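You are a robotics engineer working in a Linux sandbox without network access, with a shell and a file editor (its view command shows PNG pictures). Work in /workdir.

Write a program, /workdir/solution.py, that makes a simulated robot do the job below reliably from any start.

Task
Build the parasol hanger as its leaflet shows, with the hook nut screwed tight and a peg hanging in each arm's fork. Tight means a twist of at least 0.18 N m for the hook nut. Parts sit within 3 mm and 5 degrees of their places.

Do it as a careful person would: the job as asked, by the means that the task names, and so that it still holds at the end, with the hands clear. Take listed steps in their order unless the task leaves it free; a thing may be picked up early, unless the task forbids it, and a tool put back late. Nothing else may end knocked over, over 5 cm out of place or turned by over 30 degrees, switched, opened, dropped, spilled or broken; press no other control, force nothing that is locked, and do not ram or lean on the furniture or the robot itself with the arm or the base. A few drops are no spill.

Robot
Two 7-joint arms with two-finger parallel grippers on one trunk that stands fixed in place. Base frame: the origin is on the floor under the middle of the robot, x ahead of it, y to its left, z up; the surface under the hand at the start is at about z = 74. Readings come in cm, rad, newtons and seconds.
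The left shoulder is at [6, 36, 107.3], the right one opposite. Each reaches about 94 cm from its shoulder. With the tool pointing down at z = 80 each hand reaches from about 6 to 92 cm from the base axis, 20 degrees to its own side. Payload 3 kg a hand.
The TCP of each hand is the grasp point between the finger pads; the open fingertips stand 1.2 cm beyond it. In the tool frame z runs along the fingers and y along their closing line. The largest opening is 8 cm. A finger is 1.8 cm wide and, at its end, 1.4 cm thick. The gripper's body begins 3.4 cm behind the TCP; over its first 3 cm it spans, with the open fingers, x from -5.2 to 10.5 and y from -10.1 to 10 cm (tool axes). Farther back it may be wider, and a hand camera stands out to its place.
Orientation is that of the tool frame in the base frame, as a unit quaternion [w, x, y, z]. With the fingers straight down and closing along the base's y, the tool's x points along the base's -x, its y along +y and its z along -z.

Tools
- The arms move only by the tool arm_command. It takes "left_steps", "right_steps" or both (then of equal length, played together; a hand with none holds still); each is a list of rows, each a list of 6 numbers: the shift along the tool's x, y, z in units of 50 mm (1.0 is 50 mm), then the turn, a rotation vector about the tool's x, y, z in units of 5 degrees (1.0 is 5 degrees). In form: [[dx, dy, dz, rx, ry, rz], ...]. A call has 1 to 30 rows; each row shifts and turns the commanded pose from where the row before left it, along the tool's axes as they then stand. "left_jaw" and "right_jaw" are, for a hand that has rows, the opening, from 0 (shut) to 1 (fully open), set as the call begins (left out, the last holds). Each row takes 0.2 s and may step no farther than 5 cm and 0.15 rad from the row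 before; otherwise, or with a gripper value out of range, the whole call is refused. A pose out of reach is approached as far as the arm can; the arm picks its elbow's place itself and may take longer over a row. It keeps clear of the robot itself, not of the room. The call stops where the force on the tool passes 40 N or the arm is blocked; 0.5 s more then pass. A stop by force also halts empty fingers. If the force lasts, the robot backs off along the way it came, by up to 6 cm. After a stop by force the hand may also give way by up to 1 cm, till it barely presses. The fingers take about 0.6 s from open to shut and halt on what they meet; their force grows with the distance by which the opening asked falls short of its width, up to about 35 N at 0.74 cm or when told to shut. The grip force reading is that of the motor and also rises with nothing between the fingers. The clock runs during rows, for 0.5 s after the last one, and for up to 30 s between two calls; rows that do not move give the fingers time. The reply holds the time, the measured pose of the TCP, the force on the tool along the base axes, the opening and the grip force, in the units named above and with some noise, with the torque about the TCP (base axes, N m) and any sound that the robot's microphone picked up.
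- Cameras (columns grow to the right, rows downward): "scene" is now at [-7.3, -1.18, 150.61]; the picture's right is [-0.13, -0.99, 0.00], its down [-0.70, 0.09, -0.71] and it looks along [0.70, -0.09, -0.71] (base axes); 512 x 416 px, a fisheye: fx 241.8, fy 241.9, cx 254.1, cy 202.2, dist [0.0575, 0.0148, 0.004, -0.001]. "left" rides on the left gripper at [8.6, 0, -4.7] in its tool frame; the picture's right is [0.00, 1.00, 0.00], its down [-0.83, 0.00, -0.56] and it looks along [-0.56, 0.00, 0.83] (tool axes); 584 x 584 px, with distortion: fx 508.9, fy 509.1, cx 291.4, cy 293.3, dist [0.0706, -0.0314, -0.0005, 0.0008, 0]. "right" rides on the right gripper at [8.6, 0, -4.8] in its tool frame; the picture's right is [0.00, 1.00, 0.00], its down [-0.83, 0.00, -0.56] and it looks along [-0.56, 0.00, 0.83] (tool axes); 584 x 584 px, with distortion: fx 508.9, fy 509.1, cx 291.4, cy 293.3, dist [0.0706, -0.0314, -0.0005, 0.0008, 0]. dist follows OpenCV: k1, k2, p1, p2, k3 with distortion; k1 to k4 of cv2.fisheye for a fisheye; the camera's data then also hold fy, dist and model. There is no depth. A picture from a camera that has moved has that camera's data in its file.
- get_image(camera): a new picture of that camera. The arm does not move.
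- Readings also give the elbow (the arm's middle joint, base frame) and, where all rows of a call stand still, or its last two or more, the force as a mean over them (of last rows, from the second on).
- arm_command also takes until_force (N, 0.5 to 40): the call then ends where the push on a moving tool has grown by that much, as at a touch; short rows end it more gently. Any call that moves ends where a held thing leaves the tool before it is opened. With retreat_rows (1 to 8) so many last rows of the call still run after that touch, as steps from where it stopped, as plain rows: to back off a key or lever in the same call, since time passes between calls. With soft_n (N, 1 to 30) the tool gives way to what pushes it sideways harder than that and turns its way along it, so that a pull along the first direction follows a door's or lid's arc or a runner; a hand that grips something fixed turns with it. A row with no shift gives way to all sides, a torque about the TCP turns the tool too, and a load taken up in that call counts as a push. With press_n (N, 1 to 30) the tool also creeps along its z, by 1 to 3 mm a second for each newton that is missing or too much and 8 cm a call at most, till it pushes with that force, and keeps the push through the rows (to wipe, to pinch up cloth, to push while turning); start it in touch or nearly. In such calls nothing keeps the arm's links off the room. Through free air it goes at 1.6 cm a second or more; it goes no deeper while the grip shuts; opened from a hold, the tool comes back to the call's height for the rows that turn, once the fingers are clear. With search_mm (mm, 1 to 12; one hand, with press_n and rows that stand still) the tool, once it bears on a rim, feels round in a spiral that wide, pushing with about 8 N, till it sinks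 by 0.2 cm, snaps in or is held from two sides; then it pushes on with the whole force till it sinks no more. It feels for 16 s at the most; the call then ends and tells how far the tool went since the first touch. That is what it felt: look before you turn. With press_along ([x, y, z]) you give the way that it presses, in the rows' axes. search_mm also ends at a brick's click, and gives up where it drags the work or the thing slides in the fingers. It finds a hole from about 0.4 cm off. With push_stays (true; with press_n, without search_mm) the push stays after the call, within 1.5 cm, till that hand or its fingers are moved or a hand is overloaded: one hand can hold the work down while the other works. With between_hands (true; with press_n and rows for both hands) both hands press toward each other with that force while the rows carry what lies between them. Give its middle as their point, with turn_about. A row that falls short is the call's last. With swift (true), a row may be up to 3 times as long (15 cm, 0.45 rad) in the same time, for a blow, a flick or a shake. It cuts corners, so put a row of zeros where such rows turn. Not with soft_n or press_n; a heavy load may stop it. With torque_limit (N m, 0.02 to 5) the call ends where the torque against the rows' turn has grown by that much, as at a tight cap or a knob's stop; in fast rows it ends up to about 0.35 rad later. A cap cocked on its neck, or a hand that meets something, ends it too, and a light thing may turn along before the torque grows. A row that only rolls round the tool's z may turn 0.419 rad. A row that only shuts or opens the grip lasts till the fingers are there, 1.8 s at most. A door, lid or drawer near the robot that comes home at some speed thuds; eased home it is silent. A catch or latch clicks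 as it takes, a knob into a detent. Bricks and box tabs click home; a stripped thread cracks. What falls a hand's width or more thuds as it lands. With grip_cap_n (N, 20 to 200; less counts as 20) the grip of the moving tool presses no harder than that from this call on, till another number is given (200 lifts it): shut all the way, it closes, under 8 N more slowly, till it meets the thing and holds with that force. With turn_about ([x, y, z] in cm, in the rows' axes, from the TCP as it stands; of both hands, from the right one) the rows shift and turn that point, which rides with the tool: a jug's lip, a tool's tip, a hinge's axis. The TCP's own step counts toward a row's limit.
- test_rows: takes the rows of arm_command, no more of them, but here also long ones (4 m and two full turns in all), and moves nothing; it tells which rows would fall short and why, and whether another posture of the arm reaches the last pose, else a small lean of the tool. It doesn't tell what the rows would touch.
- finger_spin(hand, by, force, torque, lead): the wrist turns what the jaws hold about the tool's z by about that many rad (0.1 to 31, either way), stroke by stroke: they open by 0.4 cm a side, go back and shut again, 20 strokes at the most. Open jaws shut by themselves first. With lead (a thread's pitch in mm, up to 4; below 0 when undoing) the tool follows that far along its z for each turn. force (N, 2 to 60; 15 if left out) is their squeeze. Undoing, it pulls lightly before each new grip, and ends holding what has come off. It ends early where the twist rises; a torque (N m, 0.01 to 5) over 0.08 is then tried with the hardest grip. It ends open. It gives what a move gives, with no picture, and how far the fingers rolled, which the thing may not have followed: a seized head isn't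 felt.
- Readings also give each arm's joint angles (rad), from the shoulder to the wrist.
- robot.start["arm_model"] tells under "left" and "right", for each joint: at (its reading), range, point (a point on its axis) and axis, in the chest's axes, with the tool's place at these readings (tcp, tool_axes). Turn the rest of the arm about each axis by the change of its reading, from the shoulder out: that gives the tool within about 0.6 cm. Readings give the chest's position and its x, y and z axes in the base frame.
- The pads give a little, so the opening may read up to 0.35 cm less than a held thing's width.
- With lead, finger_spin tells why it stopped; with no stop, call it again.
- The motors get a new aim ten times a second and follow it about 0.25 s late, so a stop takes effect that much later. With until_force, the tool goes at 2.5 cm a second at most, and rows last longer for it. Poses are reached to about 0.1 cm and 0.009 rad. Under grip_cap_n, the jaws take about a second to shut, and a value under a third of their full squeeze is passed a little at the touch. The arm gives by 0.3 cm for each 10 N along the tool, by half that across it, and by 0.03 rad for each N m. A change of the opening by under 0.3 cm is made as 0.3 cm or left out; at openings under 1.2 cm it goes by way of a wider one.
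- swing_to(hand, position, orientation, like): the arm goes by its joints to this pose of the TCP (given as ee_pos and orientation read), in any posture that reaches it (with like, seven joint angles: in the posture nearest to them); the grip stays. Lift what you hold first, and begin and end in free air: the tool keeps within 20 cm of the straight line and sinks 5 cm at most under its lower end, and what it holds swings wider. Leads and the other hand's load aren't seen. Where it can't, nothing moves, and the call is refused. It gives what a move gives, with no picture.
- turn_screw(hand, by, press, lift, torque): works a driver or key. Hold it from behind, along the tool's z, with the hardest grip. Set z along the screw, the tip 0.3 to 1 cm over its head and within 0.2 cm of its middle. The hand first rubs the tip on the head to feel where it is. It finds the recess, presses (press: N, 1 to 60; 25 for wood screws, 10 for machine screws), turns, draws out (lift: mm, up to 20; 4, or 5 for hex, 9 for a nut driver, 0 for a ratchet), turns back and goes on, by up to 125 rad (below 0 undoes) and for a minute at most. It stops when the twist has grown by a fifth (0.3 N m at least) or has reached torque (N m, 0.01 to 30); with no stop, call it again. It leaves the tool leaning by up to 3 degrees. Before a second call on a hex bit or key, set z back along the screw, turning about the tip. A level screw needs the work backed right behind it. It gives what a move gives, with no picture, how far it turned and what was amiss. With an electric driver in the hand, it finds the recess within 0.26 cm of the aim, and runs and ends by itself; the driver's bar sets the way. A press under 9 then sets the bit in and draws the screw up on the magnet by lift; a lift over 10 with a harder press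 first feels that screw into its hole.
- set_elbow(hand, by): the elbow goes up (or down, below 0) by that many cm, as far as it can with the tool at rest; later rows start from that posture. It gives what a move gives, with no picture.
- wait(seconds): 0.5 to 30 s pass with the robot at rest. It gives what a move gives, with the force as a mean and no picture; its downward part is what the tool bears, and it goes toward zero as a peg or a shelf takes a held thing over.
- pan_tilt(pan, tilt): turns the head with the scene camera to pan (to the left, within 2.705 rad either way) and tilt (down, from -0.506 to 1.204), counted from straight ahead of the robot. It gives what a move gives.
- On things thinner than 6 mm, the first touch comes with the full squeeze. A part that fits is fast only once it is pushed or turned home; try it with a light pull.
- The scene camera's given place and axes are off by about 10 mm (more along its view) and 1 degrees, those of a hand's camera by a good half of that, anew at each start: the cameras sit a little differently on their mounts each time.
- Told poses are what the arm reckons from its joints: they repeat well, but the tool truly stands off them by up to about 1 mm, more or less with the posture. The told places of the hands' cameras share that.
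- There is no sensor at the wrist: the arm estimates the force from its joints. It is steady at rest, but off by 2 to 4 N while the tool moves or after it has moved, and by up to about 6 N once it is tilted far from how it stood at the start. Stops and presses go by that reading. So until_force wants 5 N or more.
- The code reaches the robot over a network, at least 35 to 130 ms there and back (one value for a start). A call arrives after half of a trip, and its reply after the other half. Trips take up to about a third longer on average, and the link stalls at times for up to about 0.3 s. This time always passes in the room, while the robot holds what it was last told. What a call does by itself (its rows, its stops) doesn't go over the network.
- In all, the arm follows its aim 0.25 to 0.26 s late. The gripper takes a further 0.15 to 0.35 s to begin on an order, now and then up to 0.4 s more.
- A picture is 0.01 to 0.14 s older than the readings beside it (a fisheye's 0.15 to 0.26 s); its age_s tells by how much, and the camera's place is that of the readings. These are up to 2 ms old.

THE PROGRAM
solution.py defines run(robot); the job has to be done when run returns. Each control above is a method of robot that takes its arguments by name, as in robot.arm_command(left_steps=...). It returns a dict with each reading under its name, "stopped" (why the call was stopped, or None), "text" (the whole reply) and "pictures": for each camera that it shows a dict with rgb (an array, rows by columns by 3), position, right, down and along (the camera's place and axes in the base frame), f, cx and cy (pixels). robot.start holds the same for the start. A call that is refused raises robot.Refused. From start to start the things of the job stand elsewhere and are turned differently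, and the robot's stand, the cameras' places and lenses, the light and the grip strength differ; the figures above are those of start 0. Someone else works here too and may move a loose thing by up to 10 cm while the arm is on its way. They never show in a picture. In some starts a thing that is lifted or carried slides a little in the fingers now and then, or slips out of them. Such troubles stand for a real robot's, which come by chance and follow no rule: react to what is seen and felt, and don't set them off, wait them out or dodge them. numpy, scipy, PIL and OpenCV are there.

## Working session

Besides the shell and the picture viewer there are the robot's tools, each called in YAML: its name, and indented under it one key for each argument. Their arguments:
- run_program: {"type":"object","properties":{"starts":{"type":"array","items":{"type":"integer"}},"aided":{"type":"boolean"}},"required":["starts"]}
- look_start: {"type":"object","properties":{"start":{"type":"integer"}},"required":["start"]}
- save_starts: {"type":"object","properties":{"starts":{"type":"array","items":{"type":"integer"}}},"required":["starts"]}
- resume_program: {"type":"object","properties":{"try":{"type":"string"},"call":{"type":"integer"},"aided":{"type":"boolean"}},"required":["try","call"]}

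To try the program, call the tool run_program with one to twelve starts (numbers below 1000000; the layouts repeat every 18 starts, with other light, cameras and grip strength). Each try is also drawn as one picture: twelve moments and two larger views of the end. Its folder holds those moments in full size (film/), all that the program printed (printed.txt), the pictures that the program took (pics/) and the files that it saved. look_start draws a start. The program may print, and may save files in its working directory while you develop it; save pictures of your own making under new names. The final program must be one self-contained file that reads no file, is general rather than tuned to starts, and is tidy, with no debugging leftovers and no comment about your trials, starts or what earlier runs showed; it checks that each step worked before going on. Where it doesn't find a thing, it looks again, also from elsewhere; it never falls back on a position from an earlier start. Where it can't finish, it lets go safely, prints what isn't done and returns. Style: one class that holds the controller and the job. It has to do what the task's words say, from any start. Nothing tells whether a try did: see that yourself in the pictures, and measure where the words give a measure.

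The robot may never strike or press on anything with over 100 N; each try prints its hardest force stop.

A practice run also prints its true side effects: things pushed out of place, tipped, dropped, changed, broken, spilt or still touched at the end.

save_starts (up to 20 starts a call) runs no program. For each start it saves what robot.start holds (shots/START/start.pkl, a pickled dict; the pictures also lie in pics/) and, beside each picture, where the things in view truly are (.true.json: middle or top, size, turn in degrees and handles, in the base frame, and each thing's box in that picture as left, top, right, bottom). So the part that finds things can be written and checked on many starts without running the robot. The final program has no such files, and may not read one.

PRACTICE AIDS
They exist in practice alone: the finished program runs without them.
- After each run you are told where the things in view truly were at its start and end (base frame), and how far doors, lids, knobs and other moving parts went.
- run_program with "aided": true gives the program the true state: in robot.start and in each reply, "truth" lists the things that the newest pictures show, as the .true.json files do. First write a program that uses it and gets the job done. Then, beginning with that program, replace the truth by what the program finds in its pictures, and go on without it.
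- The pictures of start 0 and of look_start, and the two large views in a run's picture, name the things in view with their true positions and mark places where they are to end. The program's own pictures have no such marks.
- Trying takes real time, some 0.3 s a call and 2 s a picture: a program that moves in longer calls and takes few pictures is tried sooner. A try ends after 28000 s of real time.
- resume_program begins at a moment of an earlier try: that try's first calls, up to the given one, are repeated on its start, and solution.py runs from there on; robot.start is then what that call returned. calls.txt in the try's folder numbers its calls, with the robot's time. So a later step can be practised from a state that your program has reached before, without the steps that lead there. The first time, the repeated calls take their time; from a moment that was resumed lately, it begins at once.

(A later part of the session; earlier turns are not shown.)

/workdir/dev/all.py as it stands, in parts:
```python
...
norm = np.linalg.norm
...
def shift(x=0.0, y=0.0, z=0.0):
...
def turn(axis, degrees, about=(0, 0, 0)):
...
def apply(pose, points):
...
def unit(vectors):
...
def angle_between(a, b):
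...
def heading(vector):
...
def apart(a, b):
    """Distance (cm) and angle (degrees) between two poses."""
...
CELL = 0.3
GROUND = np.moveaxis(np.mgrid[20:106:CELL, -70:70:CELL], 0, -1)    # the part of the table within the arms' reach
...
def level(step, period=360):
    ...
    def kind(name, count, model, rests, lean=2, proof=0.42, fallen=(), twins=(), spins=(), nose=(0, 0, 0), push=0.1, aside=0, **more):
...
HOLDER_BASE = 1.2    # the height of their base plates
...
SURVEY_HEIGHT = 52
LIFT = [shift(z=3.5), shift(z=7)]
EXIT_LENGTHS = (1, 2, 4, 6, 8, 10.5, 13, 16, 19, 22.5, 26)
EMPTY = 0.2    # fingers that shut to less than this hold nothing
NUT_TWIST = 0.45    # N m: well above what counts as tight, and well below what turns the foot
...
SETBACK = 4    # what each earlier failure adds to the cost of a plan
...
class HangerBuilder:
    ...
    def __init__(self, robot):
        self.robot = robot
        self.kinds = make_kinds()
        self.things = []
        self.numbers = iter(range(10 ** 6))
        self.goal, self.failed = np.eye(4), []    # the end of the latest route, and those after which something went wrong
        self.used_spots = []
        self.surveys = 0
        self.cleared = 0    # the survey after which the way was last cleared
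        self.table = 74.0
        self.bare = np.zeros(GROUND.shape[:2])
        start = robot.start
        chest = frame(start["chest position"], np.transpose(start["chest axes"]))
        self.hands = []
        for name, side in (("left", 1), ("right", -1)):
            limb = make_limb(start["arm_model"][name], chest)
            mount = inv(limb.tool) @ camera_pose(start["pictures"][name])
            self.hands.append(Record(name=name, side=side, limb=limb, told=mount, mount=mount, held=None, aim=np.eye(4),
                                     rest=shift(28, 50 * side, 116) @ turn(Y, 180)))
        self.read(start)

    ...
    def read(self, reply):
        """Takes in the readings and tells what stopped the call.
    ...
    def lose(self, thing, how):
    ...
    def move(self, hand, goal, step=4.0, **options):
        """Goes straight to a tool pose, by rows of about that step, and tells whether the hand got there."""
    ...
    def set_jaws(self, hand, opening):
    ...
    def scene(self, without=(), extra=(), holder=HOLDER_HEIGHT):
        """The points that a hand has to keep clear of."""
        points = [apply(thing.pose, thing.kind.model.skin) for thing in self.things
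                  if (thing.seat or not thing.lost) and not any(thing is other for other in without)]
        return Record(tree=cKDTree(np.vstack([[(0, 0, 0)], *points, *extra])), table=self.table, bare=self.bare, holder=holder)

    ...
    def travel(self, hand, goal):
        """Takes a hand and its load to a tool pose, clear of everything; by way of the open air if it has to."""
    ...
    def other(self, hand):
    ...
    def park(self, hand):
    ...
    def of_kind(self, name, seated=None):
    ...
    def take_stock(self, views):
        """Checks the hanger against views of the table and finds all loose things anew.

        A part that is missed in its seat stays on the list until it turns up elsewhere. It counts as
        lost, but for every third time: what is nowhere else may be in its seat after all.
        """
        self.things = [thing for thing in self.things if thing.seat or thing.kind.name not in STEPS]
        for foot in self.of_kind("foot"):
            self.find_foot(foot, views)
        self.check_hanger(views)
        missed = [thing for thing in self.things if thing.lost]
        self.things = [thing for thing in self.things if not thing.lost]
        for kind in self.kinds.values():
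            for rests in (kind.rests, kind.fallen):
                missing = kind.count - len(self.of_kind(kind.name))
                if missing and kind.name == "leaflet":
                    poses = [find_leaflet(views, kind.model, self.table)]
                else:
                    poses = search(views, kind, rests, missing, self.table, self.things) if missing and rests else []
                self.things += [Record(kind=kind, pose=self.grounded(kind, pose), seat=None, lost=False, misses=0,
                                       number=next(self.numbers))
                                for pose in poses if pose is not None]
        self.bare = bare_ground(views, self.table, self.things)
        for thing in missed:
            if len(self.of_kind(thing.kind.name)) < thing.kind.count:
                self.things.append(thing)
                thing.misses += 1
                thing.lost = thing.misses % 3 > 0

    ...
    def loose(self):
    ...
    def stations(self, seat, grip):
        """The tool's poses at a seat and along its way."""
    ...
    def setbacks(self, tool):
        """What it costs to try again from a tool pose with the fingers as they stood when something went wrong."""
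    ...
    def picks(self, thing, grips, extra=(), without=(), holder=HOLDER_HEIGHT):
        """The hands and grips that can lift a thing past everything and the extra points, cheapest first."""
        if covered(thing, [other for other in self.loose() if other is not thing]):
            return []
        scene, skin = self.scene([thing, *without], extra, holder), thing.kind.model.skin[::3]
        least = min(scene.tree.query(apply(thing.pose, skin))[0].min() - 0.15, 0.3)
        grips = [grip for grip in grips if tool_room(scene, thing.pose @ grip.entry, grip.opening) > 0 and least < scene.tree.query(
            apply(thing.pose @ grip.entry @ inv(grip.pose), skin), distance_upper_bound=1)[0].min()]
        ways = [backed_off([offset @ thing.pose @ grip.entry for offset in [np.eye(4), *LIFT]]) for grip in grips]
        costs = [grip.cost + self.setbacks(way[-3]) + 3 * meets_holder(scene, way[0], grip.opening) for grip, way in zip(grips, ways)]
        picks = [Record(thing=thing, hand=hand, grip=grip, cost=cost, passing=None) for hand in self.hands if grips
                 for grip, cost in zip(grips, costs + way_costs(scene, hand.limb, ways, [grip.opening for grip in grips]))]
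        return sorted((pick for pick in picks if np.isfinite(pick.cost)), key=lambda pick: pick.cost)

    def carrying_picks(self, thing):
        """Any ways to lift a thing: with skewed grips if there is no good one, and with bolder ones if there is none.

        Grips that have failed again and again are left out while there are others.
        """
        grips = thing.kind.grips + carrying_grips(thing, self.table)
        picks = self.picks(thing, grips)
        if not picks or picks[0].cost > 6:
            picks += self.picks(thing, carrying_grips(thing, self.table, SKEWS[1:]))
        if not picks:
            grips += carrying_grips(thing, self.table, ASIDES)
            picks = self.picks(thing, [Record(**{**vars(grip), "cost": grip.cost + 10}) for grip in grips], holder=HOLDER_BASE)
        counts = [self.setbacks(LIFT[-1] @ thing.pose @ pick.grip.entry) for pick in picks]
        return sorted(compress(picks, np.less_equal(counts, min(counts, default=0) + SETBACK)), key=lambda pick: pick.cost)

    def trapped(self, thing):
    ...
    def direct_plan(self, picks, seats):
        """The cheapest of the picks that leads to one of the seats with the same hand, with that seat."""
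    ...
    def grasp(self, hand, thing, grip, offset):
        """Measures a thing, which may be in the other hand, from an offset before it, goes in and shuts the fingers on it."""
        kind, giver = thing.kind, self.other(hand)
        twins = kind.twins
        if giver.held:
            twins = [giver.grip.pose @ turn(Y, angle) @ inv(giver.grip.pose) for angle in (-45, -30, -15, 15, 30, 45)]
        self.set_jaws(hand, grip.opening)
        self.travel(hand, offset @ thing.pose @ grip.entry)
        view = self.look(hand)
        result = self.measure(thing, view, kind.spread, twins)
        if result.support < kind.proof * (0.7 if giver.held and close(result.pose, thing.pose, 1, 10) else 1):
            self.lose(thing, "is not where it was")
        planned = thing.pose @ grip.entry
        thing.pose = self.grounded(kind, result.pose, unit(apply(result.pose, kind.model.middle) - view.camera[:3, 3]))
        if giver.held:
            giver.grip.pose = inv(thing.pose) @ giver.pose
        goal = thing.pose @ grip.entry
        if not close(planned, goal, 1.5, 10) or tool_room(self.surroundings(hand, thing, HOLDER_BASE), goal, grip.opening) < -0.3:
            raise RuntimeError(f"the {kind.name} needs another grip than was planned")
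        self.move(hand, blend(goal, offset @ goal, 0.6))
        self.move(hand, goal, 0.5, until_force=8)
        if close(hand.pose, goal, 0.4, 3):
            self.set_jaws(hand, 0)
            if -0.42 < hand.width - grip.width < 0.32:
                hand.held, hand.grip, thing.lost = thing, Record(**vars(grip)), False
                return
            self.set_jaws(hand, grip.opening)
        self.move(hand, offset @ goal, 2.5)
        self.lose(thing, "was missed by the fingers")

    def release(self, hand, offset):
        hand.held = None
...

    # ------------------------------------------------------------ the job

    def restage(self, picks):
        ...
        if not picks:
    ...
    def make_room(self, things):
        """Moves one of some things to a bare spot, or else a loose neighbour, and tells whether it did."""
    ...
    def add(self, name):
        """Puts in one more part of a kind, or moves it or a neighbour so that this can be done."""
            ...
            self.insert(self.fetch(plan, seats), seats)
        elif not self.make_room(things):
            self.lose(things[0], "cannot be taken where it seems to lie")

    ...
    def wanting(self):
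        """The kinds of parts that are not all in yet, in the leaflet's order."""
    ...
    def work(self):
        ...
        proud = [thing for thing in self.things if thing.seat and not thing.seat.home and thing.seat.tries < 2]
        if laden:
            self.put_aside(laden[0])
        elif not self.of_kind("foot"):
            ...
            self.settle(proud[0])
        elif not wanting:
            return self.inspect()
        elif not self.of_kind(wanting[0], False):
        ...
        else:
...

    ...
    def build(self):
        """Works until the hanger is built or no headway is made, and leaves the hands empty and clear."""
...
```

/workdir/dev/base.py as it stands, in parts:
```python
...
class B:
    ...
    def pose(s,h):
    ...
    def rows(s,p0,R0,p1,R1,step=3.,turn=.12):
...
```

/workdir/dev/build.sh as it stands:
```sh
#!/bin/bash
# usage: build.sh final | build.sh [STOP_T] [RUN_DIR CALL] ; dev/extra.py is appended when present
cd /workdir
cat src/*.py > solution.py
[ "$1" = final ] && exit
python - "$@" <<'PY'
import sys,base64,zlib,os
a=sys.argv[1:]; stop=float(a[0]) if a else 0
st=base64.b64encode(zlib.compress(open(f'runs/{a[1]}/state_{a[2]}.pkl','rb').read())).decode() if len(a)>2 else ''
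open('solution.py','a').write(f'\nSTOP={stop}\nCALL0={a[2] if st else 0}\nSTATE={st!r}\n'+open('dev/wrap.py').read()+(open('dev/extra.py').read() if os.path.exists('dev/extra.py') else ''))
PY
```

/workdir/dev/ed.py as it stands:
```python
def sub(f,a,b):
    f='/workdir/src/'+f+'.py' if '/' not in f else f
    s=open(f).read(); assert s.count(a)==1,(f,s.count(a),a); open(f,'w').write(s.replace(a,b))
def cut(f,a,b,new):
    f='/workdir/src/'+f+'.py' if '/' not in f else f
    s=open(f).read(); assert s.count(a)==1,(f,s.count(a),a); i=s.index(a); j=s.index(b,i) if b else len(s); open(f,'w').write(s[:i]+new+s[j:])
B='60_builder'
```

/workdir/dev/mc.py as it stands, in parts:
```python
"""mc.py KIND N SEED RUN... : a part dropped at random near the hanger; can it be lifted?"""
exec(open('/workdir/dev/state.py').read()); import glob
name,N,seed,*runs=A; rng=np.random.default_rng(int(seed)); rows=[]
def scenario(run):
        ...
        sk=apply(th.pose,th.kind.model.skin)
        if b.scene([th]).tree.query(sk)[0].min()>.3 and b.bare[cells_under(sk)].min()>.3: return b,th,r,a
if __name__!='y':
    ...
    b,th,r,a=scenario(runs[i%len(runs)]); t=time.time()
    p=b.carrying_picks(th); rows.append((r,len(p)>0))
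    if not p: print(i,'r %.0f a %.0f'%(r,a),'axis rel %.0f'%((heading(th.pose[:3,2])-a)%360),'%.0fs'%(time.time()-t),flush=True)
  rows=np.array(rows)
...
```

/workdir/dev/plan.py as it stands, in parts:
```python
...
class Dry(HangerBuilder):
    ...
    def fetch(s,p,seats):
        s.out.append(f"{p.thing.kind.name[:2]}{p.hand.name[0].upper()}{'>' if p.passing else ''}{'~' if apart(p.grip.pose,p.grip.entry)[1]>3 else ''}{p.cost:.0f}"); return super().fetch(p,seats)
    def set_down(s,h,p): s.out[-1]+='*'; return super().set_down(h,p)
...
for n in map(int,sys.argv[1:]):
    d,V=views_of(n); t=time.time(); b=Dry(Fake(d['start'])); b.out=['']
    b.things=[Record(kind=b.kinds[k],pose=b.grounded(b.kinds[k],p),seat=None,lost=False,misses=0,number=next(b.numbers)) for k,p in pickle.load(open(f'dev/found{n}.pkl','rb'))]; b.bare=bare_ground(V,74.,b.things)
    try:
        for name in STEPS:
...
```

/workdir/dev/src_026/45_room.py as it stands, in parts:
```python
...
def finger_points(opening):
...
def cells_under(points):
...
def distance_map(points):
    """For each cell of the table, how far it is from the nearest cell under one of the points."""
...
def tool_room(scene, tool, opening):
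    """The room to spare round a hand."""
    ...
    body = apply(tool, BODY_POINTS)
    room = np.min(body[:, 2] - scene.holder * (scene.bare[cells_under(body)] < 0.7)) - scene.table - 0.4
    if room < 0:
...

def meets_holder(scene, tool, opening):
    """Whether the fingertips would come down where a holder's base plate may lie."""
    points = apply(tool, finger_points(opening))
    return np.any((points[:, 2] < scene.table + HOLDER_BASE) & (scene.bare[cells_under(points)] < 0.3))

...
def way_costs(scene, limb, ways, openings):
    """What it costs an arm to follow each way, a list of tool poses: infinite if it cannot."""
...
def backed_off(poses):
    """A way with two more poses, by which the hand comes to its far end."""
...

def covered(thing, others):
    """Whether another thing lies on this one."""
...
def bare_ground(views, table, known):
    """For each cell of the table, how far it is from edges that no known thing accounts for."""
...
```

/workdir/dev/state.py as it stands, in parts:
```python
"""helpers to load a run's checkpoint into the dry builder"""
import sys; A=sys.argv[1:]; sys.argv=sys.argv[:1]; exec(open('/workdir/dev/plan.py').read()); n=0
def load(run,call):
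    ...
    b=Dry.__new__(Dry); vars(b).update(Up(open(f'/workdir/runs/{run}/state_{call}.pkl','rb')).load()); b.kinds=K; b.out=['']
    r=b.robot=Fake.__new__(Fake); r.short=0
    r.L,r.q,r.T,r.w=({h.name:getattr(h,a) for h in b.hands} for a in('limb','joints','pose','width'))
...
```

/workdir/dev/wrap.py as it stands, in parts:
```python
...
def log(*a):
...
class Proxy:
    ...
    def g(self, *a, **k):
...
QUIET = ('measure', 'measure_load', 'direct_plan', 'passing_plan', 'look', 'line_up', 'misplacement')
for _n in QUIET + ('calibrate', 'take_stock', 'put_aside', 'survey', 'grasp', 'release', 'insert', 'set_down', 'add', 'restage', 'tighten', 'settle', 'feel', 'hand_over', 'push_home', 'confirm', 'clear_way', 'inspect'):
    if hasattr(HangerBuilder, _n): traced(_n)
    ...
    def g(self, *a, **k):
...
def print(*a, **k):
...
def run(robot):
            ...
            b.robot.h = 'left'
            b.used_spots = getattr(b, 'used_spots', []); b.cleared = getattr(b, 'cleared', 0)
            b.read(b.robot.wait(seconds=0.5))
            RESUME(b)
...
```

```bash
cd /workdir; export OMP_NUM_THREADS=1 OPENBLAS_NUM_THREADS=1; cat > /tmp/e.py <<'E'
exec(open('/workdir/dev/ed.py').read())
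R='45_room'
sub(R,"scene.holder * (scene.bare[cells_under(body)] < 0.7)","scene.holder * (scene.off_holders[cells_under(body)] < 0.7)")
sub(R,"(scene.bare[cells_under(points)] < 0.3))","(scene.off_holders[cells_under(points)] == 0))")
sub(R,'''def covered(thing, others):''','''def lying(thing, table):
    """Whether a thing lies low on the table itself."""
    heights = apply(thing.pose, thing.kind.model.corners)[:, 2] - table
    return heights.min() < 0.3 and heights.max() < 6


def covered(thing, others):''')
s=open('/workdir/src/45_room.py').read().rstrip('\n')
s+='''


def holder_distance(bare, table, known):
    """For each cell of the table, how far it is from a holder: a wide patch of edges that are not a lying thing's shadow."""
    def disc(radius):
        return cv2.getStructuringElement(cv2.MORPH_ELLIPSE, (2 * round(radius / CELL) + 1,) * 2)

    away = distance_map(np.vstack([[(0, 0, 0)]] + [apply(thing.pose, thing.kind.model.skin) for thing in known if lying(thing, table)]))
    patches = cv2.morphologyEx(np.uint8((bare == 0) & (away > 1.3)), cv2.MORPH_CLOSE, disc(2.7)) * (away > 0.3)
    return cv2.distanceTransform(1 - cv2.morphologyEx(patches, cv2.MORPH_OPEN, disc(1.8)), cv2.DIST_L2, 3) * CELL


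'''
open('/workdir/src/45_room.py','w').write(s)
sub(B,"        self.bare = np.zeros(GROUND.shape[:2])\n","        self.bare = self.off_holders = np.zeros(GROUND.shape[:2])\n")
sub(B,"        self.used_spots = []\n","        self.used_spots = []\n        self.missed = []    # where things lay that the fingers missed\n")
sub(B,'''        return Record(tree=cKDTree(np.vstack([[(0, 0, 0)], *points, *extra])), table=self.table, bare=self.bare, holder=holder)''',
'''        return Record(tree=cKDTree(np.vstack([[(0, 0, 0)], *points, *extra])), table=self.table, off_holders=self.off_holders, holder=holder)''')
sub(B,'''        self.bare = bare_ground(views, self.table, self.things)
''','''        self.bare = bare_ground(views, self.table, self.things)
        self.off_holders = holder_distance(self.bare, self.table, self.things)
''')
sub(B,'''        costs = [grip.cost + self.setbacks(way[-3]) + 3 * meets_holder(scene, way[0], grip.opening) for grip, way in zip(grips, ways)]
        picks = [Record(thing=thing, hand=hand, grip=grip, cost=cost, passing=None) for hand in self.hands if grips
                 for grip, cost in zip(grips, costs + way_costs(scene, hand.limb, ways, [grip.opening for grip in grips]))]
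''','''        doubts = [self.setbacks(way[-3]) + 2 * SETBACK * meets_holder(scene, way[0], grip.opening) for grip, way in zip(grips, ways)]
        picks = [Record(thing=thing, hand=hand, grip=grip, doubt=doubt, cost=grip.cost + doubt + cost, passing=None)
                 for hand in self.hands if grips
                 for grip, doubt, cost in zip(grips, doubts, way_costs(scene, hand.limb, ways, [grip.opening for grip in grips]))]
''')
sub(B,'''        Grips that have failed again and again are left out while there are others.
''','''        Grips that have failed again and again, or that come down on a holder, are left out while there are others.
''')
sub(B,'''        counts = [self.setbacks(LIFT[-1] @ thing.pose @ pick.grip.entry) for pick in picks]
        return sorted(compress(picks, np.less_equal(counts, min(counts, default=0) + SETBACK)), key=lambda pick: pick.cost)
''','''        least = min((pick.doubt for pick in picks), default=0)
        return sorted((pick for pick in picks if pick.doubt <= least + SETBACK), key=lambda pick: pick.cost)

    def slides(self, thing):
        """The shifts along the table that take a lying thing into the open past everything, the best first."""
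        points, skin = self.scene([thing]).tree.data, apply(thing.pose, thing.kind.model.skin[::3])
        floor = np.minimum(distance_map(points[points[:, 2] < self.table + 4]), self.off_holders)
        room = np.min([norm(GROUND - self.of_kind("foot")[0].pose[:2, 3], axis=2) - 15, distance_map(points), floor + 4], axis=0)
        room, gains = np.minimum(room, 9), []
        for direction, length in product(level(20), (4, 8, 12)):
            gaps = [floor[cells_under(skin + step * direction)].min() for step in range(length + 1)]
            gain = np.mean(room[cells_under(skin + length * direction)] - room[cells_under(skin)]) - length / 20
            if gain > 0.5 and min(gaps) >= min(gaps[0], 0.6) and gaps[-1] > 0.6:
                gains.append((gain, length * direction))
        return [slide for _, slide in sorted(gains, key=lambda pair: -pair[0])]

    def touches(self, thing, scene):
        """The hands and tool poses in which the shut fingertips can bear on a lying thing, cheapest first."""
        skin, tools, costs = apply(thing.pose, thing.kind.model.skin), [], []
        for point, yaw, roll, lean in product(tops(skin), range(0, 360, 15), (0, -20, 20), (0, -20, 20, 36, 52)):
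            tool = turn(Z, yaw) @ turn(X, roll) @ turn(Y, 180 + lean)
            tips = apply(tool, finger_points(0))
            tips = tips[tips[:, 2] < tips[:, 2].min() + 0.25]
            tool = shift(*(point - (*tips[:, :2].mean(axis=0), tips[:, 2].min()))) @ tool
            if tool_room(scene, tool, 0) > 0:
                tools.append(tool)
                costs.append(abs(roll) / 10 + norm(point - skin.mean(axis=0)) / 2 + self.setbacks(HOVER @ tool))
        ways = [backed_off([tool, HOVER @ tool]) for tool in tools]
        touches = [Record(hand=hand, tool=tool, cost=cost) for hand in self.hands if tools
                   for tool, cost in zip(tools, costs + way_costs(scene, hand.limb, ways, [0] * len(ways))) if np.isfinite(cost)]
        return sorted(touches, key=lambda touch: touch.cost)

    def dragging_plan(self, thing):
        """A touch and a slide by which a lying thing can be dragged into the open, or None."""
        scene = self.scene([thing])
        touches = self.touches(thing, scene)[:60] if lying(thing, self.table) else []
        for slide, hand in product(self.slides(thing), self.hands):
            options = [touch for touch in touches if touch.hand is hand]
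            ways = [[shift(*(share * slide)) @ touch.tool for share in np.linspace(0, 1, 7)] for touch in options]
            if ways:
                ways = [backed_off(way + [HOVER @ way[-1]]) for way in ways]
                costs = [touch.cost for touch in options] + way_costs(scene, hand.limb, ways, [0] * len(ways))
                if np.isfinite(costs.min()):
                    return options[costs.argmin()], slide
        return None
''')
sub(B,"LIFT = [shift(z=3.5), shift(z=7)]\n","LIFT = [shift(z=3.5), shift(z=7)]\nHOVER = shift(z=1)\n")
sub(R,'''def covered(thing, others):''','''def tops(skin):
    """Places on top of a lying thing, about a finger's width apart."""
    places = []
    for point in skin[np.argsort(norm(skin - skin.mean(axis=0), axis=1))]:
        if all(norm(point[:2] - place[:2]) > 2 for place in places):
            near = skin[norm(skin[:, :2] - point[:2], axis=1) < 1.2]
            places.append(np.r_[near[:, :2].mean(axis=0), near[:, 2].max()])
    return places


def covered(thing, others):''')
sub(B,'''        self.move(hand, offset @ goal, 2.5)
        self.lose(thing, "was missed by the fingers")
''','''        self.move(hand, offset @ goal, 2.5)
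        self.missed.append(thing.pose)
        self.lose(thing, "was missed by the fingers")
''')
sub(B,'''    # ------------------------------------------------------------ the job
''','''    def drag(self, thing):
        """Slides a lying thing into the open under the shut fingertips, and tells whether there was a way to."""
        plan = self.dragging_plan(thing)
        if plan:
            touch, slide = plan
            self.park(self.other(touch.hand))
            self.set_jaws(touch.hand, 0)
            self.travel(touch.hand, HOVER @ touch.tool)
            thing.lost = True
            self.move(touch.hand, shift(z=-0.7) @ touch.tool, 0.1, until_force=6)
            self.move(touch.hand, shift(*slide) @ touch.hand.aim, 0.5, until_force=15)
            self.move(touch.hand, HOVER @ HOVER @ touch.hand.aim, 1)
            self.park(touch.hand)
        return bool(plan)

    # ------------------------------------------------------------ the job
''')
sub(B,'''        elif not self.make_room(things):
            self.lose(things[0], "cannot be taken where it seems to lie")''','''        elif not self.make_room(things) and not any(map(self.drag, things)):
            self.lose(things[0], "cannot be taken where it seems to lie")''')
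sub(B,'''        if laden:
''','''        awkward = [thing for thing in self.loose() if sum(apart(thing.pose, pose)[0] < 3 for pose in self.missed) > 2]
        if laden:
''')
sub(B,'''        elif not wanting:
''','''        elif awkward:
            self.missed = []
            self.drag(awkward[0])
        elif not wanting:
''')
sub('/workdir/dev/state.py',"b.out=['']\n","b.out=['']; b.missed=getattr(b,'missed',[])\n    if not hasattr(b,'off_holders'): b.off_holders=holder_distance(b.bare,b.table,b.things)\n")
sub('/workdir/dev/plan.py',"b.bare=bare_ground(V,74.,b.things)\n","b.bare=bare_ground(V,74.,b.things); b.off_holders=holder_distance(b.bare,74.,b.things)\n")
sub('/workdir/dev/plan.py',"{p.cost:.0f}","{p.cost:.0f}{'!' if getattr(p,'doubt',0) else ''}")
sub('/workdir/dev/wrap.py',"b.cleared = getattr(b, 'cleared', 0)\n","b.cleared = getattr(b, 'cleared', 0); b.missed = getattr(b, 'missed', [])\n            if not hasattr(b, 'off_holders'): b.off_holders = holder_distance(b.bare, b.table, b.things)\n")
sub('/workdir/dev/wrap.py',"'clear_way', 'inspect')","'clear_way', 'inspect', 'drag')")
sub('/workdir/dev/mc.py','''    p=b.carrying_picks(th); rows.append((r,len(p)>0))
''','''    p=b.carrying_picks(th); note=[]
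    for k in range(3):
        if p: break
        pl=b.dragging_plan(th)
        if not pl: note.append('none(%d touches, %d slides)'%(len(b.touches(th,b.scene([th]))),len(b.slides(th)))); break
        note.append('%s%.0f/%.0f'%(pl[0].hand.name[0],norm(pl[1]),angle_between(pl[0].tool[:3,2],-Z)))
        try: b.drag(th)
        except RuntimeError as e: note.append(str(e)); b.failed.append(b.goal)
        else: th.pose=shift(*pl[1])@th.pose
        th.lost=False; p=b.carrying_picks(th)
    rows.append((r,len(p)>0))
''')
sub('/workdir/dev/mc.py',"    if not p: print(i,","    if note: print(i,'ok' if p else 'NO',*note,")
sub('/workdir/dev/mc.py',"b.bare[cells_under(sk)].min()>.3","b.off_holders[cells_under(sk)].min()>0")
E
python /tmp/e.py; R="026_start70 026_start77 026_start85 026_start87 026_start91"; (timeout 550 python dev/mc.py peg 40 0 $R > /tmp/o1 2>&1 &  R1=17 timeout 550 python dev/mc.py nut 15 0 $R > /tmp/o2 2>&1; wait); cat /tmp/o1 /tmp/o2
```

```text
0.9965524673461914
0 NO none(0 touches, 11 slides) r 13 a 15 axis rel 6 15s
Traceback (most recent call last):
  File "/workdir/dev/mc.py", line 27, in <module>
    try: b.drag(th)
         ~~~~~~^^^^
  File "/workdir/dev/all.py", line 1693, in drag
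    self.set_jaws(touch.hand, 0)
    ~~~~~~~~~~~~~^^^^^^^^^^^^^^^
  File "/workdir/dev/all.py", line 1012, in set_jaws
    self.move(hand, hand.aim, **{hand.name + "_jaw": opening / 8})
    ~~~~~~~~~^^^^^^^^^^^^^^^^^^^^^^^^^^^^^^^^^^^^^^^^^^^^^^^^^^^^^
  File "/workdir/dev/all.py", line 1009, in move
    return self.follow(hand, [blend(hand.aim, goal, (k + 1) / count) for k in range(count)], **options)
           ~~~~~~~~~~~^^^^^^^^^^^^^^^^^^^^^^^^^^^^^^^^^^^^^^^^^^^^^^^^^^^^^^^^^^^^^^^^^^^^^^^^^^^^^^^^^
  File "/workdir/dev/all.py", line 1002, in follow
    stopped = self.read(self.robot.arm_command(**{hand.name + "_steps": rows}, **options))
                        ~~~~~~~~~~~~~~~~~~~~~~^^^^^^^^^^^^^^^^^^^^^^^^^^^^^^^^^^^^^^^^^^^
  File "<string>", line 23, in arm_command
AttributeError: 'Fake' object has no attribute 'want'. Did you mean: 'wait'?
1.0726826190948486
Traceback (most recent call last):
  File "/workdir/dev/mc.py", line 27, in <module>
    try: b.drag(th)
         ~~~~~~^^^^
  File "/workdir/dev/all.py", line 1693, in drag
    self.set_jaws(touch.hand, 0)
    ~~~~~~~~~~~~~^^^^^^^^^^^^^^^
  File "/workdir/dev/all.py", line 1012, in set_jaws
    self.move(hand, hand.aim, **{hand.name + "_jaw": opening / 8})
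    ~~~~~~~~~^^^^^^^^^^^^^^^^^^^^^^^^^^^^^^^^^^^^^^^^^^^^^^^^^^^^^
  File "/workdir/dev/all.py", line 1009, in move
    return self.follow(hand, [blend(hand.aim, goal, (k + 1) / count) for k in range(count)], **options)
           ~~~~~~~~~~~^^^^^^^^^^^^^^^^^^^^^^^^^^^^^^^^^^^^^^^^^^^^^^^^^^^^^^^^^^^^^^^^^^^^^^^^^^^^^^^^^
  File "/workdir/dev/all.py", line 1002, in follow
    stopped = self.read(self.robot.arm_command(**{hand.name + "_steps": rows}, **options))
                        ~~~~~~~~~~~~~~~~~~~~~~^^^^^^^^^^^^^^^^^^^^^^^^^^^^^^^^^^^^^^^^^^^
  File "<string>", line 23, in arm_command
AttributeError: 'Fake' object has no attribute 'want'. Did you mean: 'wait'?
```

```bash
cd /workdir; export OMP_NUM_THREADS=1 OPENBLAS_NUM_THREADS=1; sed -i 's/r.short=0$/r.short=0; r.want=0/' dev/state.py; R="026_start70 026_start77 026_start85 026_start87 026_start91"; (timeout 570 python dev/mc.py peg 36 0 $R > /tmp/o1 2>&1 &  R1=17 timeout 570 python dev/mc.py nut 15 0 $R > /tmp/o2 2>&1; wait); cat /tmp/o1 /tmp/o2
```

```text
1.1991991996765137
0 NO none(0 touches, 11 slides) r 13 a 15 axis rel 6 14s
3 ok l12/36 r 13 a 214 axis rel 122 8s
5 NO none(0 touches, 20 slides) r 10 a 146 axis rel 71 7s
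6 NO none(0 touches, 3 slides) r 17 a 334 axis rel 69 11s
8 NO none(8 touches, 0 slides) r 16 a 283 axis rel 59 5s
9 NO none(0 touches, 4 slides) r 11 a 350 axis rel 230 9s
11 ok l12/52 r 12 a 194 axis rel 69 11s
12 NO none(0 touches, 3 slides) r 16 a 334 axis rel 294 13s
15 ok r12/52 r 13 a 149 axis rel 295 10s
18 NO none(0 touches, 4 slides) r 14 a 155 axis rel 86 6s
20 ok l12/36 r 13 a 66 axis rel 317 10s
21 NO none(0 touches, 1 slides) r 18 a 345 axis rel 333 10s
23 ok l12/41 r 16 a 188 axis rel 302 6s
24 NO none(0 touches, 10 slides) r 16 a 2 axis rel 278 8s
26 ok l8/55 r 18 a 32 axis rel 142 10s
27 NO none(0 touches, 3 slides) r 15 a 329 axis rel 276 11s
28 ok l12/20 r 17 a 179 axis rel 59 8s
30 NO none(0 touches, 7 slides) r 14 a 117 axis rel 268 6s
31 ok l12/52 r 15 a 152 axis rel 316 11s
33 ok l12/28 r 16 a 41 axis rel 57 11s
34 NO none(0 touches, 4 slides) r 15 a 353 axis rel 351 7s
35 NO none(0 touches, 0 slides) r 19 a 329 axis rel 171 9s
0 0 0.0
9 2 0.0
12 8 4.0
15 14 8.0
18 12 11.0
1.225625991821289
2 ok l12/52 r 11 a 152 axis rel 280 20s
4 NO none(0 touches, 4 slides) r 10 a 260 axis rel 99 14s
5 ok l12/52 r 11 a 175 axis rel 230 23s
8 NO none(0 touches, 21 slides) r 11 a 224 axis rel 136 27s
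10 ok l12/20 r 12 a 71 axis rel 303 20s
12 NO none(0 touches, 2 slides) r 14 a 334 axis rel 69 23s
0 0 0.0
9 5 3.0
12 9 8.0
15 1 1.0
18 0 0.0
```

```bash
cd /workdir; export OMP_NUM_THREADS=1 OPENBLAS_NUM_THREADS=1; cat > /tmp/a.py <<'E'
import sys
sys.argv=['','peg','36','0']+"026_start70 026_start77 026_start85 026_start87 026_start91".split()
src=open('/workdir/dev/mc.py').read().split("if __name__!='y':")[0]; exec(src)
def explore(b,th,tag):
    skin=apply(th.pose,th.kind.model.skin); T=tops(skin); r2=np.random.default_rng(1); out=[]
    for holder in (3.6,1.8):
        sc=b.scene([th],holder=holder); good=[]
        r2=np.random.default_rng(1)
        for k in range(5000):
            point=T[r2.integers(len(T))]; yaw,roll,lean=r2.uniform(0,360),r2.uniform(-45,45),r2.uniform(-35,60)
            tool = turn(Z, yaw) @ turn(X, roll) @ turn(Y, 180 + lean)
            tips = apply(tool, finger_points(0)); tips = tips[tips[:, 2] < tips[:, 2].min() + 0.25]
            tool = shift(*(point - (*tips[:, :2].mean(axis=0), tips[:, 2].min()))) @ tool
            if tool_room(sc,tool,0)>0: good.append((tool,roll,lean))
        n=[0,0]; ex=''
        if good:
            for j,ways in enumerate(([[g[0]] for g in good],[backed_off([g[0],HOVER@g[0]]) for g in good])):
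                c=np.minimum(*[way_costs(sc,h.limb,ways,[0]*len(ways)) for h in b.hands]); n[j]=int(np.isfinite(c).sum())
                if n[j]: ex='roll %.0f lean %.0f'%good[c.argmin()][1:]
        out.append((len(good),*n,ex))
    print(tag,out,flush=True)
b=load('026_start73',851); th=b.loose()[0]; print(b.dragging_plan(th) is not None, len(b.slides(th))); explore(b,th,'73')
for i in range(36):
    b,th,r,a=scenario(runs[i%len(runs)])
    if i in (0,5,6,9,12,18,21,24,27,30,34,35): explore(b,th,'%d r%.0f a%.0f'%(i,r,a))
E
timeout 570 python /tmp/a.py
```

```text
1.2124037742614746
False 11
73 [(24, 3, 0, 'roll -11 lean 50'), (24, 3, 0, 'roll -11 lean 50')]
0 r13 a15 [(5, 0, 0, ''), (5, 0, 0, '')]
5 r10 a146 [(7, 7, 0, 'roll 7 lean 59'), (7, 7, 0, 'roll 7 lean 59')]
6 r17 a334 [(39, 11, 1, 'roll 0 lean 26'), (69, 31, 6, 'roll -10 lean -24')]
9 r11 a350 [(0, 0, 0, ''), (0, 0, 0, '')]
12 r16 a334 [(0, 0, 0, ''), (0, 0, 0, '')]
18 r14 a155 [(1, 1, 0, 'roll -5 lean 44'), (37, 37, 26, 'roll -1 lean 51')]
21 r18 a345 [(17, 1, 0, 'roll 5 lean 14'), (18, 1, 0, 'roll 5 lean 14')]
24 r16 a2 [(18, 0, 0, ''), (21, 0, 0, '')]
27 r15 a329 [(0, 0, 0, ''), (0, 0, 0, '')]
30 r14 a117 [(13, 13, 0, 'roll -7 lean 27'), (62, 61, 21, 'roll 9 lean 41')]
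34 r15 a353 [(6, 0, 0, ''), (9, 0, 0, '')]
35 r19 a329 [(10, 0, 0, ''), (12, 1, 0, 'roll 19 lean 7')]
```

```bash
cd /workdir; export OMP_NUM_THREADS=1 OPENBLAS_NUM_THREADS=1; cat > /tmp/a.py <<'E'
import sys
part=int(sys.argv[1])
sys.argv=['','peg','36','0']+"026_start70 026_start77 026_start85 026_start87 026_start91".split()
src=open('/workdir/dev/mc.py').read().split("if __name__!='y':")[0]; exec(src)
def explore(b,th,tag):
    skin=apply(th.pose,th.kind.model.skin); T=tops(skin); r2=np.random.default_rng(1); out=[]
    sc=b.scene([th],holder=1.8); good=[]
    for k in range(20000):
        point=T[r2.integers(len(T))]; yaw,roll,lean=r2.uniform(0,360),r2.uniform(-55,55),r2.uniform(-35,60)
        if abs(roll)<5: continue
        tool = turn(Z, yaw) @ turn(X, roll) @ turn(Y, 180 + lean)
        tips = apply(tool, finger_points(8)); tips = tips[tips[:, 2] < tips[:, 2].min() + 0.25]
        tool = shift(*(point - (*tips[:, :2].mean(axis=0), tips[:, 2].min()))) @ tool
        if tool_room(sc,tool,8)>0: good.append((tool,roll,lean,yaw))
    n=[0,0,0]; ex=''
    if good:
        for j,ways in enumerate(([[g[0]] for g in good],[backed_off([g[0],HOVER@g[0]]) for g in good],[[g[0]]+[shift(*(-k*unit(g[0][:3,2]*(1,1,0))))@HOVER@g[0] for k in (0,4,8,12)] for g in good])):
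            c=np.minimum(*[way_costs(sc,h.limb,ways,[8]*len(ways)) for h in b.hands]); n[j]=int(np.isfinite(c).sum())
            if n[j]: ex='roll %.0f lean %.0f yaw %.0f'%good[c.argmin()][1:]
    print(tag,len(good),n,ex,flush=True)
if part: b=load('026_start73',851); th=b.loose()[0]; explore(b,th,'73')
for i in range(36):
    b,th,r,a=scenario(runs[i%len(runs)])
    if i in (0,5,6,9,12,18,21,24,27,30,34,35)[part::2]: explore(b,th,'%d r%.0f a%.0f x%.0f'%(i,r,a,th.pose[0,3]))
E
(timeout 570 python /tmp/a.py 0 & timeout 570 python /tmp/a.py 1; wait)
```

```text
1.1548435688018799
73 113 [13, 1, 0] roll 16 lean 59 yaw 85
1.2209539413452148
0 r13 a15 x75 19 [1, 0, 0] roll -41 lean 31 yaw 37
5 r10 a146 x61 14 [14, 7, 7] roll 21 lean 59 yaw 172
6 r17 a334 x74 469 [230, 46, 13] roll -35 lean 44 yaw 259
9 r11 a350 x80 0 [0, 0, 0] 
12 r16 a334 x85 3 [0, 0, 0] 
18 r14 a155 x50 120 [120, 69, 65] roll 11 lean 45 yaw 152
21 r18 a345 x75 97 [29, 0, 0] roll 45 lean 35 yaw 324
24 r16 a2 x82 94 [0, 0, 0] 
27 r15 a329 x86 21 [0, 0, 0] 
30 r14 a117 x56 280 [280, 92, 89] roll -8 lean 43 yaw 138
34 r15 a353 x77 24 [0, 0, 0] 
35 r19 a329 x85 79 [1, 0, 0] roll 32 lean 26 yaw 308
```

```bash
cd /workdir; export OMP_NUM_THREADS=1 OPENBLAS_NUM_THREADS=1; cat > /tmp/e.py <<'E'
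exec(open('/workdir/dev/ed.py').read())
sub(B,'''        scene = self.scene([thing])
        touches =''','''        scene = self.scene([thing], holder=HOLDER_BASE)
        touches =''')
E
python /tmp/e.py; cat > /tmp/a.py <<'E'
exec(open('/workdir/dev/state.py').read())
for c in (441,497):
    b=load('026_start74',c); th=b.of_kind('arm',False)[0]
    print([(p.hand.name[0],p.grip.pose[:3,3].round(1)[0],p.doubt,round(p.cost,1)) for p in b.carrying_picks(th)][:8])
    t,s=b.dragging_plan(th); print(t.hand.name,t.tool.round(2)[:3].tolist(),s,t.cost)
b=load('026_start74',441); b.add('arm'); b.add('arm') if b.of_kind('arm',False) else 0; print(b.out)
E
python /tmp/a.py; cat > dev/extra.py <<'E'
def RESUME(b):
    b.missed = [b.of_kind('arm', False)[0].pose] * 3
    b.build()
E
dev/build.sh 1350 026_start74 497
```

```text
1.2573764324188232
[('l', np.float64(8.6), np.int64(0), np.float64(1.7)), ('l', np.float64(5.5), np.int64(0), np.float64(1.7)), ('r', np.float64(5.5), np.int64(0), np.float64(2.0)), ('r', np.float64(5.5), np.int64(0), np.float64(2.0)), ('r', np.float64(8.6), np.int64(0), np.float64(2.2)), ('r', np.float64(8.6), np.int64(0), np.float64(2.2)), ('l', np.float64(5.5), np.int64(0), np.float64(2.4)), ('l', np.float64(8.6), np.int64(0), np.float64(2.4))]
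left [[0.26, 0.97, -0.0, 40.39], [0.97, -0.26, -0.0, -24.69], [-0.0, 0.0, -1.0, 76.47]] [-4.  0.  0.] 0.1988503077872097
[('l', np.float64(8.6), np.int64(8), np.float64(8.5)), ('r', np.float64(2.0), np.int64(8), np.float64(8.6)), ('r', np.float64(2.0), np.int64(8), np.float64(8.6)), ('r', np.float64(5.5), np.int64(8), np.float64(8.7)), ('r', np.float64(5.5), np.int64(8), np.float64(8.7)), ('r', np.float64(8.6), np.int64(8), np.float64(8.7)), ('r', np.float64(8.6), np.int64(8), np.float64(8.7)), ('l', np.float64(8.6), np.int64(8), np.float64(9.1))]
left [[0.47, 0.87, 0.17, 44.75], [0.81, -0.5, 0.3, -25.78], [0.34, 0.0, -0.94, 76.53]] [-3.759 -1.368  0.   ] 0.1987532631112129
['', 'arL3*', 'arL>1']
```

resume_program:
  try: "runs/026_start74"
  call: 497
  aided: true

```text
start 74: the program ran to its end; ended at 1584 s after 264 calls; force stops 1, the hardest at 40 N; side effects: none; picture: runs/027_start74/film.png
truly, at the start (base frame, cm): parasol post middle [74.3, 32.9, 83.9], turned 103.0 degrees; parasol hub middle [84.2, 28.6, 75.2], turned -103.0 degrees; locking disc middle [73.4, 16.9, 74.4], turned -179.0 degrees; parasol arm middle [39.0, 22.2, 75.1], turned 13.0 degrees; hanging peg middle [73.5, -15.7, 78.6], turned -97.0 degrees; parasol arm middle [38.8, 7.1, 75.1], turned 150.0 degrees; hanging peg middle [73.1, -19.9, 78.6], turned -97.0 degrees; parasol arm middle [75.8, 8.5, 74.7], turned -113.0 degrees; hanging peg middle [72.6, -24.1, 78.6], turned -97.0 degrees; parasol arm middle [62.1, 31.2, 75.1], turned -79.0 degrees; hanging peg middle [72.1, -28.2, 78.6], turned -97.0 degrees; parasol arm middle [38.7, -1.3, 75.1], turned -7.0 degrees; hanging peg middle [77.9, -16.2, 78.6], turned -97.0 degrees; parasol arm middle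 [40.3, -25.5, 74.7], turned -114.0 degrees; hanging peg middle [77.4, -20.4, 78.6], turned -97.0 degrees; parasol arm middle [54.1, -24.0, 75.9], turned -84.0 degrees
truly, at the end (base frame, cm): parasol post middle [61.0, 1.0, 84.3], turned 88.0 degrees; parasol hub middle [61.0, 1.0, 90.2], turned -1.0 degrees; locking disc middle [60.9, 0.9, 91.8], turned -35.0 degrees; parasol arm middle [61.2, 9.5, 90.5], turned 88.0 degrees; hanging peg middle [73.5, -15.7, 78.6], turned -97.0 degrees; parasol arm middle [52.4, 1.2, 90.5], turned 178.0 degrees; hanging peg middle [73.1, -19.9, 78.6], turned -97.0 degrees; parasol arm middle [55.1, 7.2, 90.5], turned 134.0 degrees; hanging peg middle [72.6, -24.1, 78.6], turned -97.0 degrees; parasol arm middle [54.8, -5.0, 90.5], turned -137.0 degrees; hanging peg middle [72.1, -28.2, 78.6], turned -97.0 degrees; parasol arm middle [66.9, -5.3, 90.5], turned -46.0 degrees; hanging peg middle [77.9, -16.2, 78.6], turned -97.0 degrees; parasol arm middle [60.8, -7.6, 90.5], turned -92.0 degrees; hanging peg middle [77.4, -20.4, 78.6], turned -97.0 degrees; parasol arm middle [67.2, 6.9, 90.5], turned 43.0 degrees
KeyboardInterrupt
```

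```bash
cd /workdir; dev/lg 027_start74 497 512 170; grep -E '!!!|> grasp|STOCK' runs/027_start74/log.txt | cut -c1-140; ls runs/026_start91/state_* | sed 's/.*_//; s/.pkl//' | sort -n | tail -4
```

```text
CHECKPOINT 498
> drag arm[45.28 -19.64 74.65|90.3 -1.2 -85.8]
 #501 978.5 swing r [27.99, -50.02, 116.0] F [0.2, 1.4, 0.5] Tz -0.05 w 8.02 dq 0.00
 #502 980.8 l 1 {'left_jaw': 0.0} [27.97, 49.97, 115.99] F [-1.3, 1.2, 1.4] Tz 0.1 w 0.0 
 #505 988.0 swing l [44.78, -25.72, 77.6] F [-1.2, 1.3, 2.6] Tz 0.11 w 0.0 dq 0.01
 #506 991.8 l 17 {'uf': 6} [44.79, -25.9, 76.43] F [0.0, 0.6, 2.8] Tz -0.02 w 0.0 STOP16
 #507 994.2 l 9 {'uf': 15} [40.97, -27.19, 76.45] F [-2.0, 1.7, 3.1] Tz 0.08 w 0.0 
 #508 995.4 l 3 [40.92, -27.21, 78.36] F [0.5, 0.3, 2.0] Tz 0.06 w 0.0 
 #511 1002.5 swing l [28.08, 49.99, 120.01] F [-2.9, 1.5, -0.1] Tz 0.18 w 0.0 dq 0.00
 #512 1004.9 l 9 {'uf': 10} [28.04, 50.0, 115.92] F [-2.9, 0.8, 2.1] Tz 0.08 w 0.0 
CHECKPOINT 512
   STOCK table 74.08 leaflet[82.18 1.10 74.08|-0.0 0.0 -0.1] foot[60.93 1.05 74.21|-0.1 -0.0 -0.6] arm[62.43 1.07 89.48|-0.1 -0.0 -0.6]* arm
> grasp right arm[42.64 -20.40 74.57|78.3 -1.3 -86.4] grip[2.02 1.03 1.02|90.0 0.0 10.7] [0.00 0.00 7.00|0.0 0.0 0.0]
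!!! Mishap: the arm needs another grip than was planned
> grasp left arm[42.72 -20.49 74.59|87.7 -3.3 -86.3] grip[8.63 0.48 1.02|-90.0 0.0 176.7] [0.00 0.00 7.00|0.0 0.0 0.0]
> grasp left arm[38.51 -13.97 74.59|88.9 -1.4 139.0] grip[2.03 1.04 1.02|90.0 0.0 10.6] [0.00 0.00 7.00|0.0 0.0 0.0]
> grasp right arm[34.25 -9.38 86.38|47.3 -8.9 -24.5] grip[6.00 0.00 2.41|180.0 -24.0 180.0] [0.00 -5.17 4.72|0.0 0.0 0.0]
> grasp left disc[27.95 -12.84 74.14|0.9 -0.9 15.5] grip[0.00 0.00 1.71|180.0 -24.0 60.0] [0.00 0.00 7.00|0.0 0.0 0.0]
> grasp right nut[27.09 9.10 76.24|-100.4 -5.0 -161.9] grip[0.02 -0.20 0.81|-0.0 79.6 96.0] [0.00 0.00 7.00|0.0 0.0 0.0]
> grasp left nut[52.40 -10.46 95.49|-47.5 -34.4 -4.8] grip[0.00 0.00 6.65|180.0 0.0 0.0] [-2.23 5.37 3.90|0.0 0.0 0.0]
789
821
842
873
```

```bash
cd /workdir; cat > dev/extra.py <<'E'
def RESUME(b):
    b.build()
    for bearing in (180, 135, -135, 90, -90):
        if b.wanting(): break
        axis = b.of_kind('foot')[0].pose[:3, 3]
        peg = min(b.of_kind('peg', True), key=lambda t: abs((heading(t.pose[:3, 3] - axis) - bearing + 180) % 360 - 180))
        log('TEST drop at', bearing)
        plan = b.direct_plan(b.picks(peg, peg.kind.grips), [peg.seat]); h = plan.hand
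        b.park(b.other(h)); b.grasp(h, peg, plan.grip, LIFT[-1])
        st = b.stations(peg.seat, h.grip); peg.seat = None
        b.move(h, st[1], 0.3); b.move(h, st[2], 0.5)
        b.move(h, turn(Z, 22, axis) @ h.aim, 1)
        b.move(h, shift(*(4.5 * unit((axis - h.aim[:3, 3]) * (1, 1, 0)))) @ h.aim, 1)
        b.release(h, shift(z=5)); peg.lost = True
        b.build()
PATIENCE = 10
E
dev/build.sh 0 026_start91 842
```

```text
(no output)
```

resume_program:
  try: "runs/026_start91"
  call: 842
  aided: true

```text
start 91: the program ran to its end; ended at 2382 s after 475 calls; force stops 0; side effects: none; picture: runs/028_start91/film.png
truly, at the start (base frame, cm): parasol post middle [73.3, 24.8, 83.1], turned 79.0 degrees; parasol hub middle [81.8, 16.9, 75.2], turned -166.0 degrees; locking disc middle [79.6, 7.3, 74.4], turned -29.0 degrees; parasol arm middle [64.3, 34.8, 75.3], turned -5.0 degrees; hanging peg middle [70.0, -13.4, 78.6], turned -75.0 degrees; parasol arm middle [39.0, 28.3, 75.4], turned 166.0 degrees; hanging peg middle [71.0, -17.5, 78.6], turned -75.0 degrees; parasol arm middle [63.8, 48.2, 75.1], turned 56.0 degrees; hanging peg middle [72.1, -21.6, 78.6], turned -75.0 degrees; parasol arm middle [45.5, 13.6, 75.1], turned 23.0 degrees; hanging peg middle [73.1, -25.6, 78.6], turned -75.0 degrees; parasol arm middle [54.7, -16.8, 75.9], turned -102.0 degrees; hanging peg middle [74.2, -12.3, 78.6], turned -75.0 degrees; parasol arm middle [44.0, 5.9, 75.1], turned -175.0 degrees; hanging peg middle [75.3, -16.4, 78.6], turned -75.0 degrees; parasol arm middle [61.8, -8.3, 75.9], turned 94.0 degrees
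truly, at the end (base frame, cm): parasol post middle [66.0, 11.0, 84.3], turned 180.0 degrees; parasol hub middle [66.1, 10.9, 90.2], turned 1.0 degrees; locking disc middle [66.1, 10.9, 91.8], turned -176.0 degrees; parasol arm middle [72.2, 4.9, 90.5], turned -45.0 degrees; hanging peg middle [51.9, 10.6, 88.9], turned 1.0 degrees; parasol arm middle [60.1, 4.8, 90.5], turned -134.0 degrees; hanging peg middle [66.0, -3.2, 88.8], turned -90.0 degrees; parasol arm middle [65.9, 19.5, 90.5], turned 91.0 degrees; parasol arm middle [66.1, 2.4, 90.5], turned -90.0 degrees; hanging peg middle [56.2, 0.6, 88.9], turned 46.0 degrees; hanging peg middle [54.6, 15.8, 77.8], turned 157.0 degrees; parasol arm middle [57.5, 10.8, 90.5], turned -179.0 degrees; hanging peg middle [65.9, 25.2, 88.9], turned -89.0 degrees; parasol arm middle [59.9, 16.9, 90.6], turned 135.0 degrees; hanging peg middle [76.2, 21.2, 88.9], turned -134.0 degrees; parasol arm middle [72.1, 17.1, 90.5], turned 46.0 degrees
```

```bash
cd /workdir; grep -E '!!!|> grasp|> drag|TEST|Error' runs/028_start91/log.txt | cut -c1-140; grep -E 'STOCK' runs/028_start91/log.txt | grep -oE 'peg\[[^]]*\]( |$)'; cat runs/028_start91/printed.txt
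```

```text
> grasp left peg[36.31 10.92 74.03|0.3 -0.4 134.5] grip[0.00 0.00 7.70|180.0 0.0 -0.0] [0.00 0.00 7.00|0.0 0.0 0.0]
TEST drop at 180
> grasp right peg[51.63 10.70 85.10|-0.0 -0.1 1.0] grip[0.00 0.00 7.70|180.0 0.0 180.0] [0.00 0.00 7.00|0.0 0.0 0.0]
> grasp right peg[53.57 6.00 74.86|9.6 87.5 -121.2] grip[-1.32 0.00 1.30|180.0 53.9 180.0] [0.00 0.00 7.00|0.0 0.0 0.0]
> grasp right peg[36.44 12.64 74.76|2.9 85.2 96.5] grip[-0.56 0.00 1.35|180.0 85.2 180.0] [0.00 0.00 7.00|0.0 0.0 0.0]
> grasp left peg[44.01 -10.47 86.65|0.3 42.5 90.3] grip[0.00 0.00 7.70|180.0 0.0 180.0] [0.00 4.73 5.16|0.0 0.0 0.0]
TEST drop at 135
> grasp left peg[55.91 20.95 84.88|0.3 0.1 -44.7] grip[0.00 0.00 7.70|180.0 0.0 180.0] [0.00 0.00 7.00|0.0 0.0 0.0]
> drag peg[54.60 15.86 74.02|0.2 -0.2 157.4]
!!! Mishap: the peg cannot be taken where it seems to lie
> drag peg[54.56 15.87 74.02|0.2 0.4 -22.1]
!!! Mishap: the peg cannot be taken where it seems to lie
> drag peg[54.57 15.89 74.02|-0.2 0.2 -22.2]
!!! Mishap: the peg cannot be taken where it seems to lie
> drag peg[54.56 15.83 74.02|-0.3 0.2 -21.5]
!!! Mishap: the peg cannot be taken where it seems to lie
> drag peg[54.62 15.87 74.02|0.0 -0.1 158.0]
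!!! Mishap: the peg cannot be taken where it seems to lie
!!! Not done: 7 of 8 of the part 'peg' known to be home
peg[53.57 6.00 74.86|9.6 87.5 -121.2]
peg[54.60 15.86 74.02|0.2 -0.2 157.4]
peg[54.56 15.87 74.02|0.2 0.4 -22.1]
peg[54.57 15.89 74.02|-0.2 0.2 -22.2]
peg[54.56 15.83 74.02|-0.3 0.2 -21.5]
peg[54.62 15.87 74.02|0.0 -0.1 158.0]
peg[54.55 15.87 74.03|-0.5 -0.4 155.6]
```

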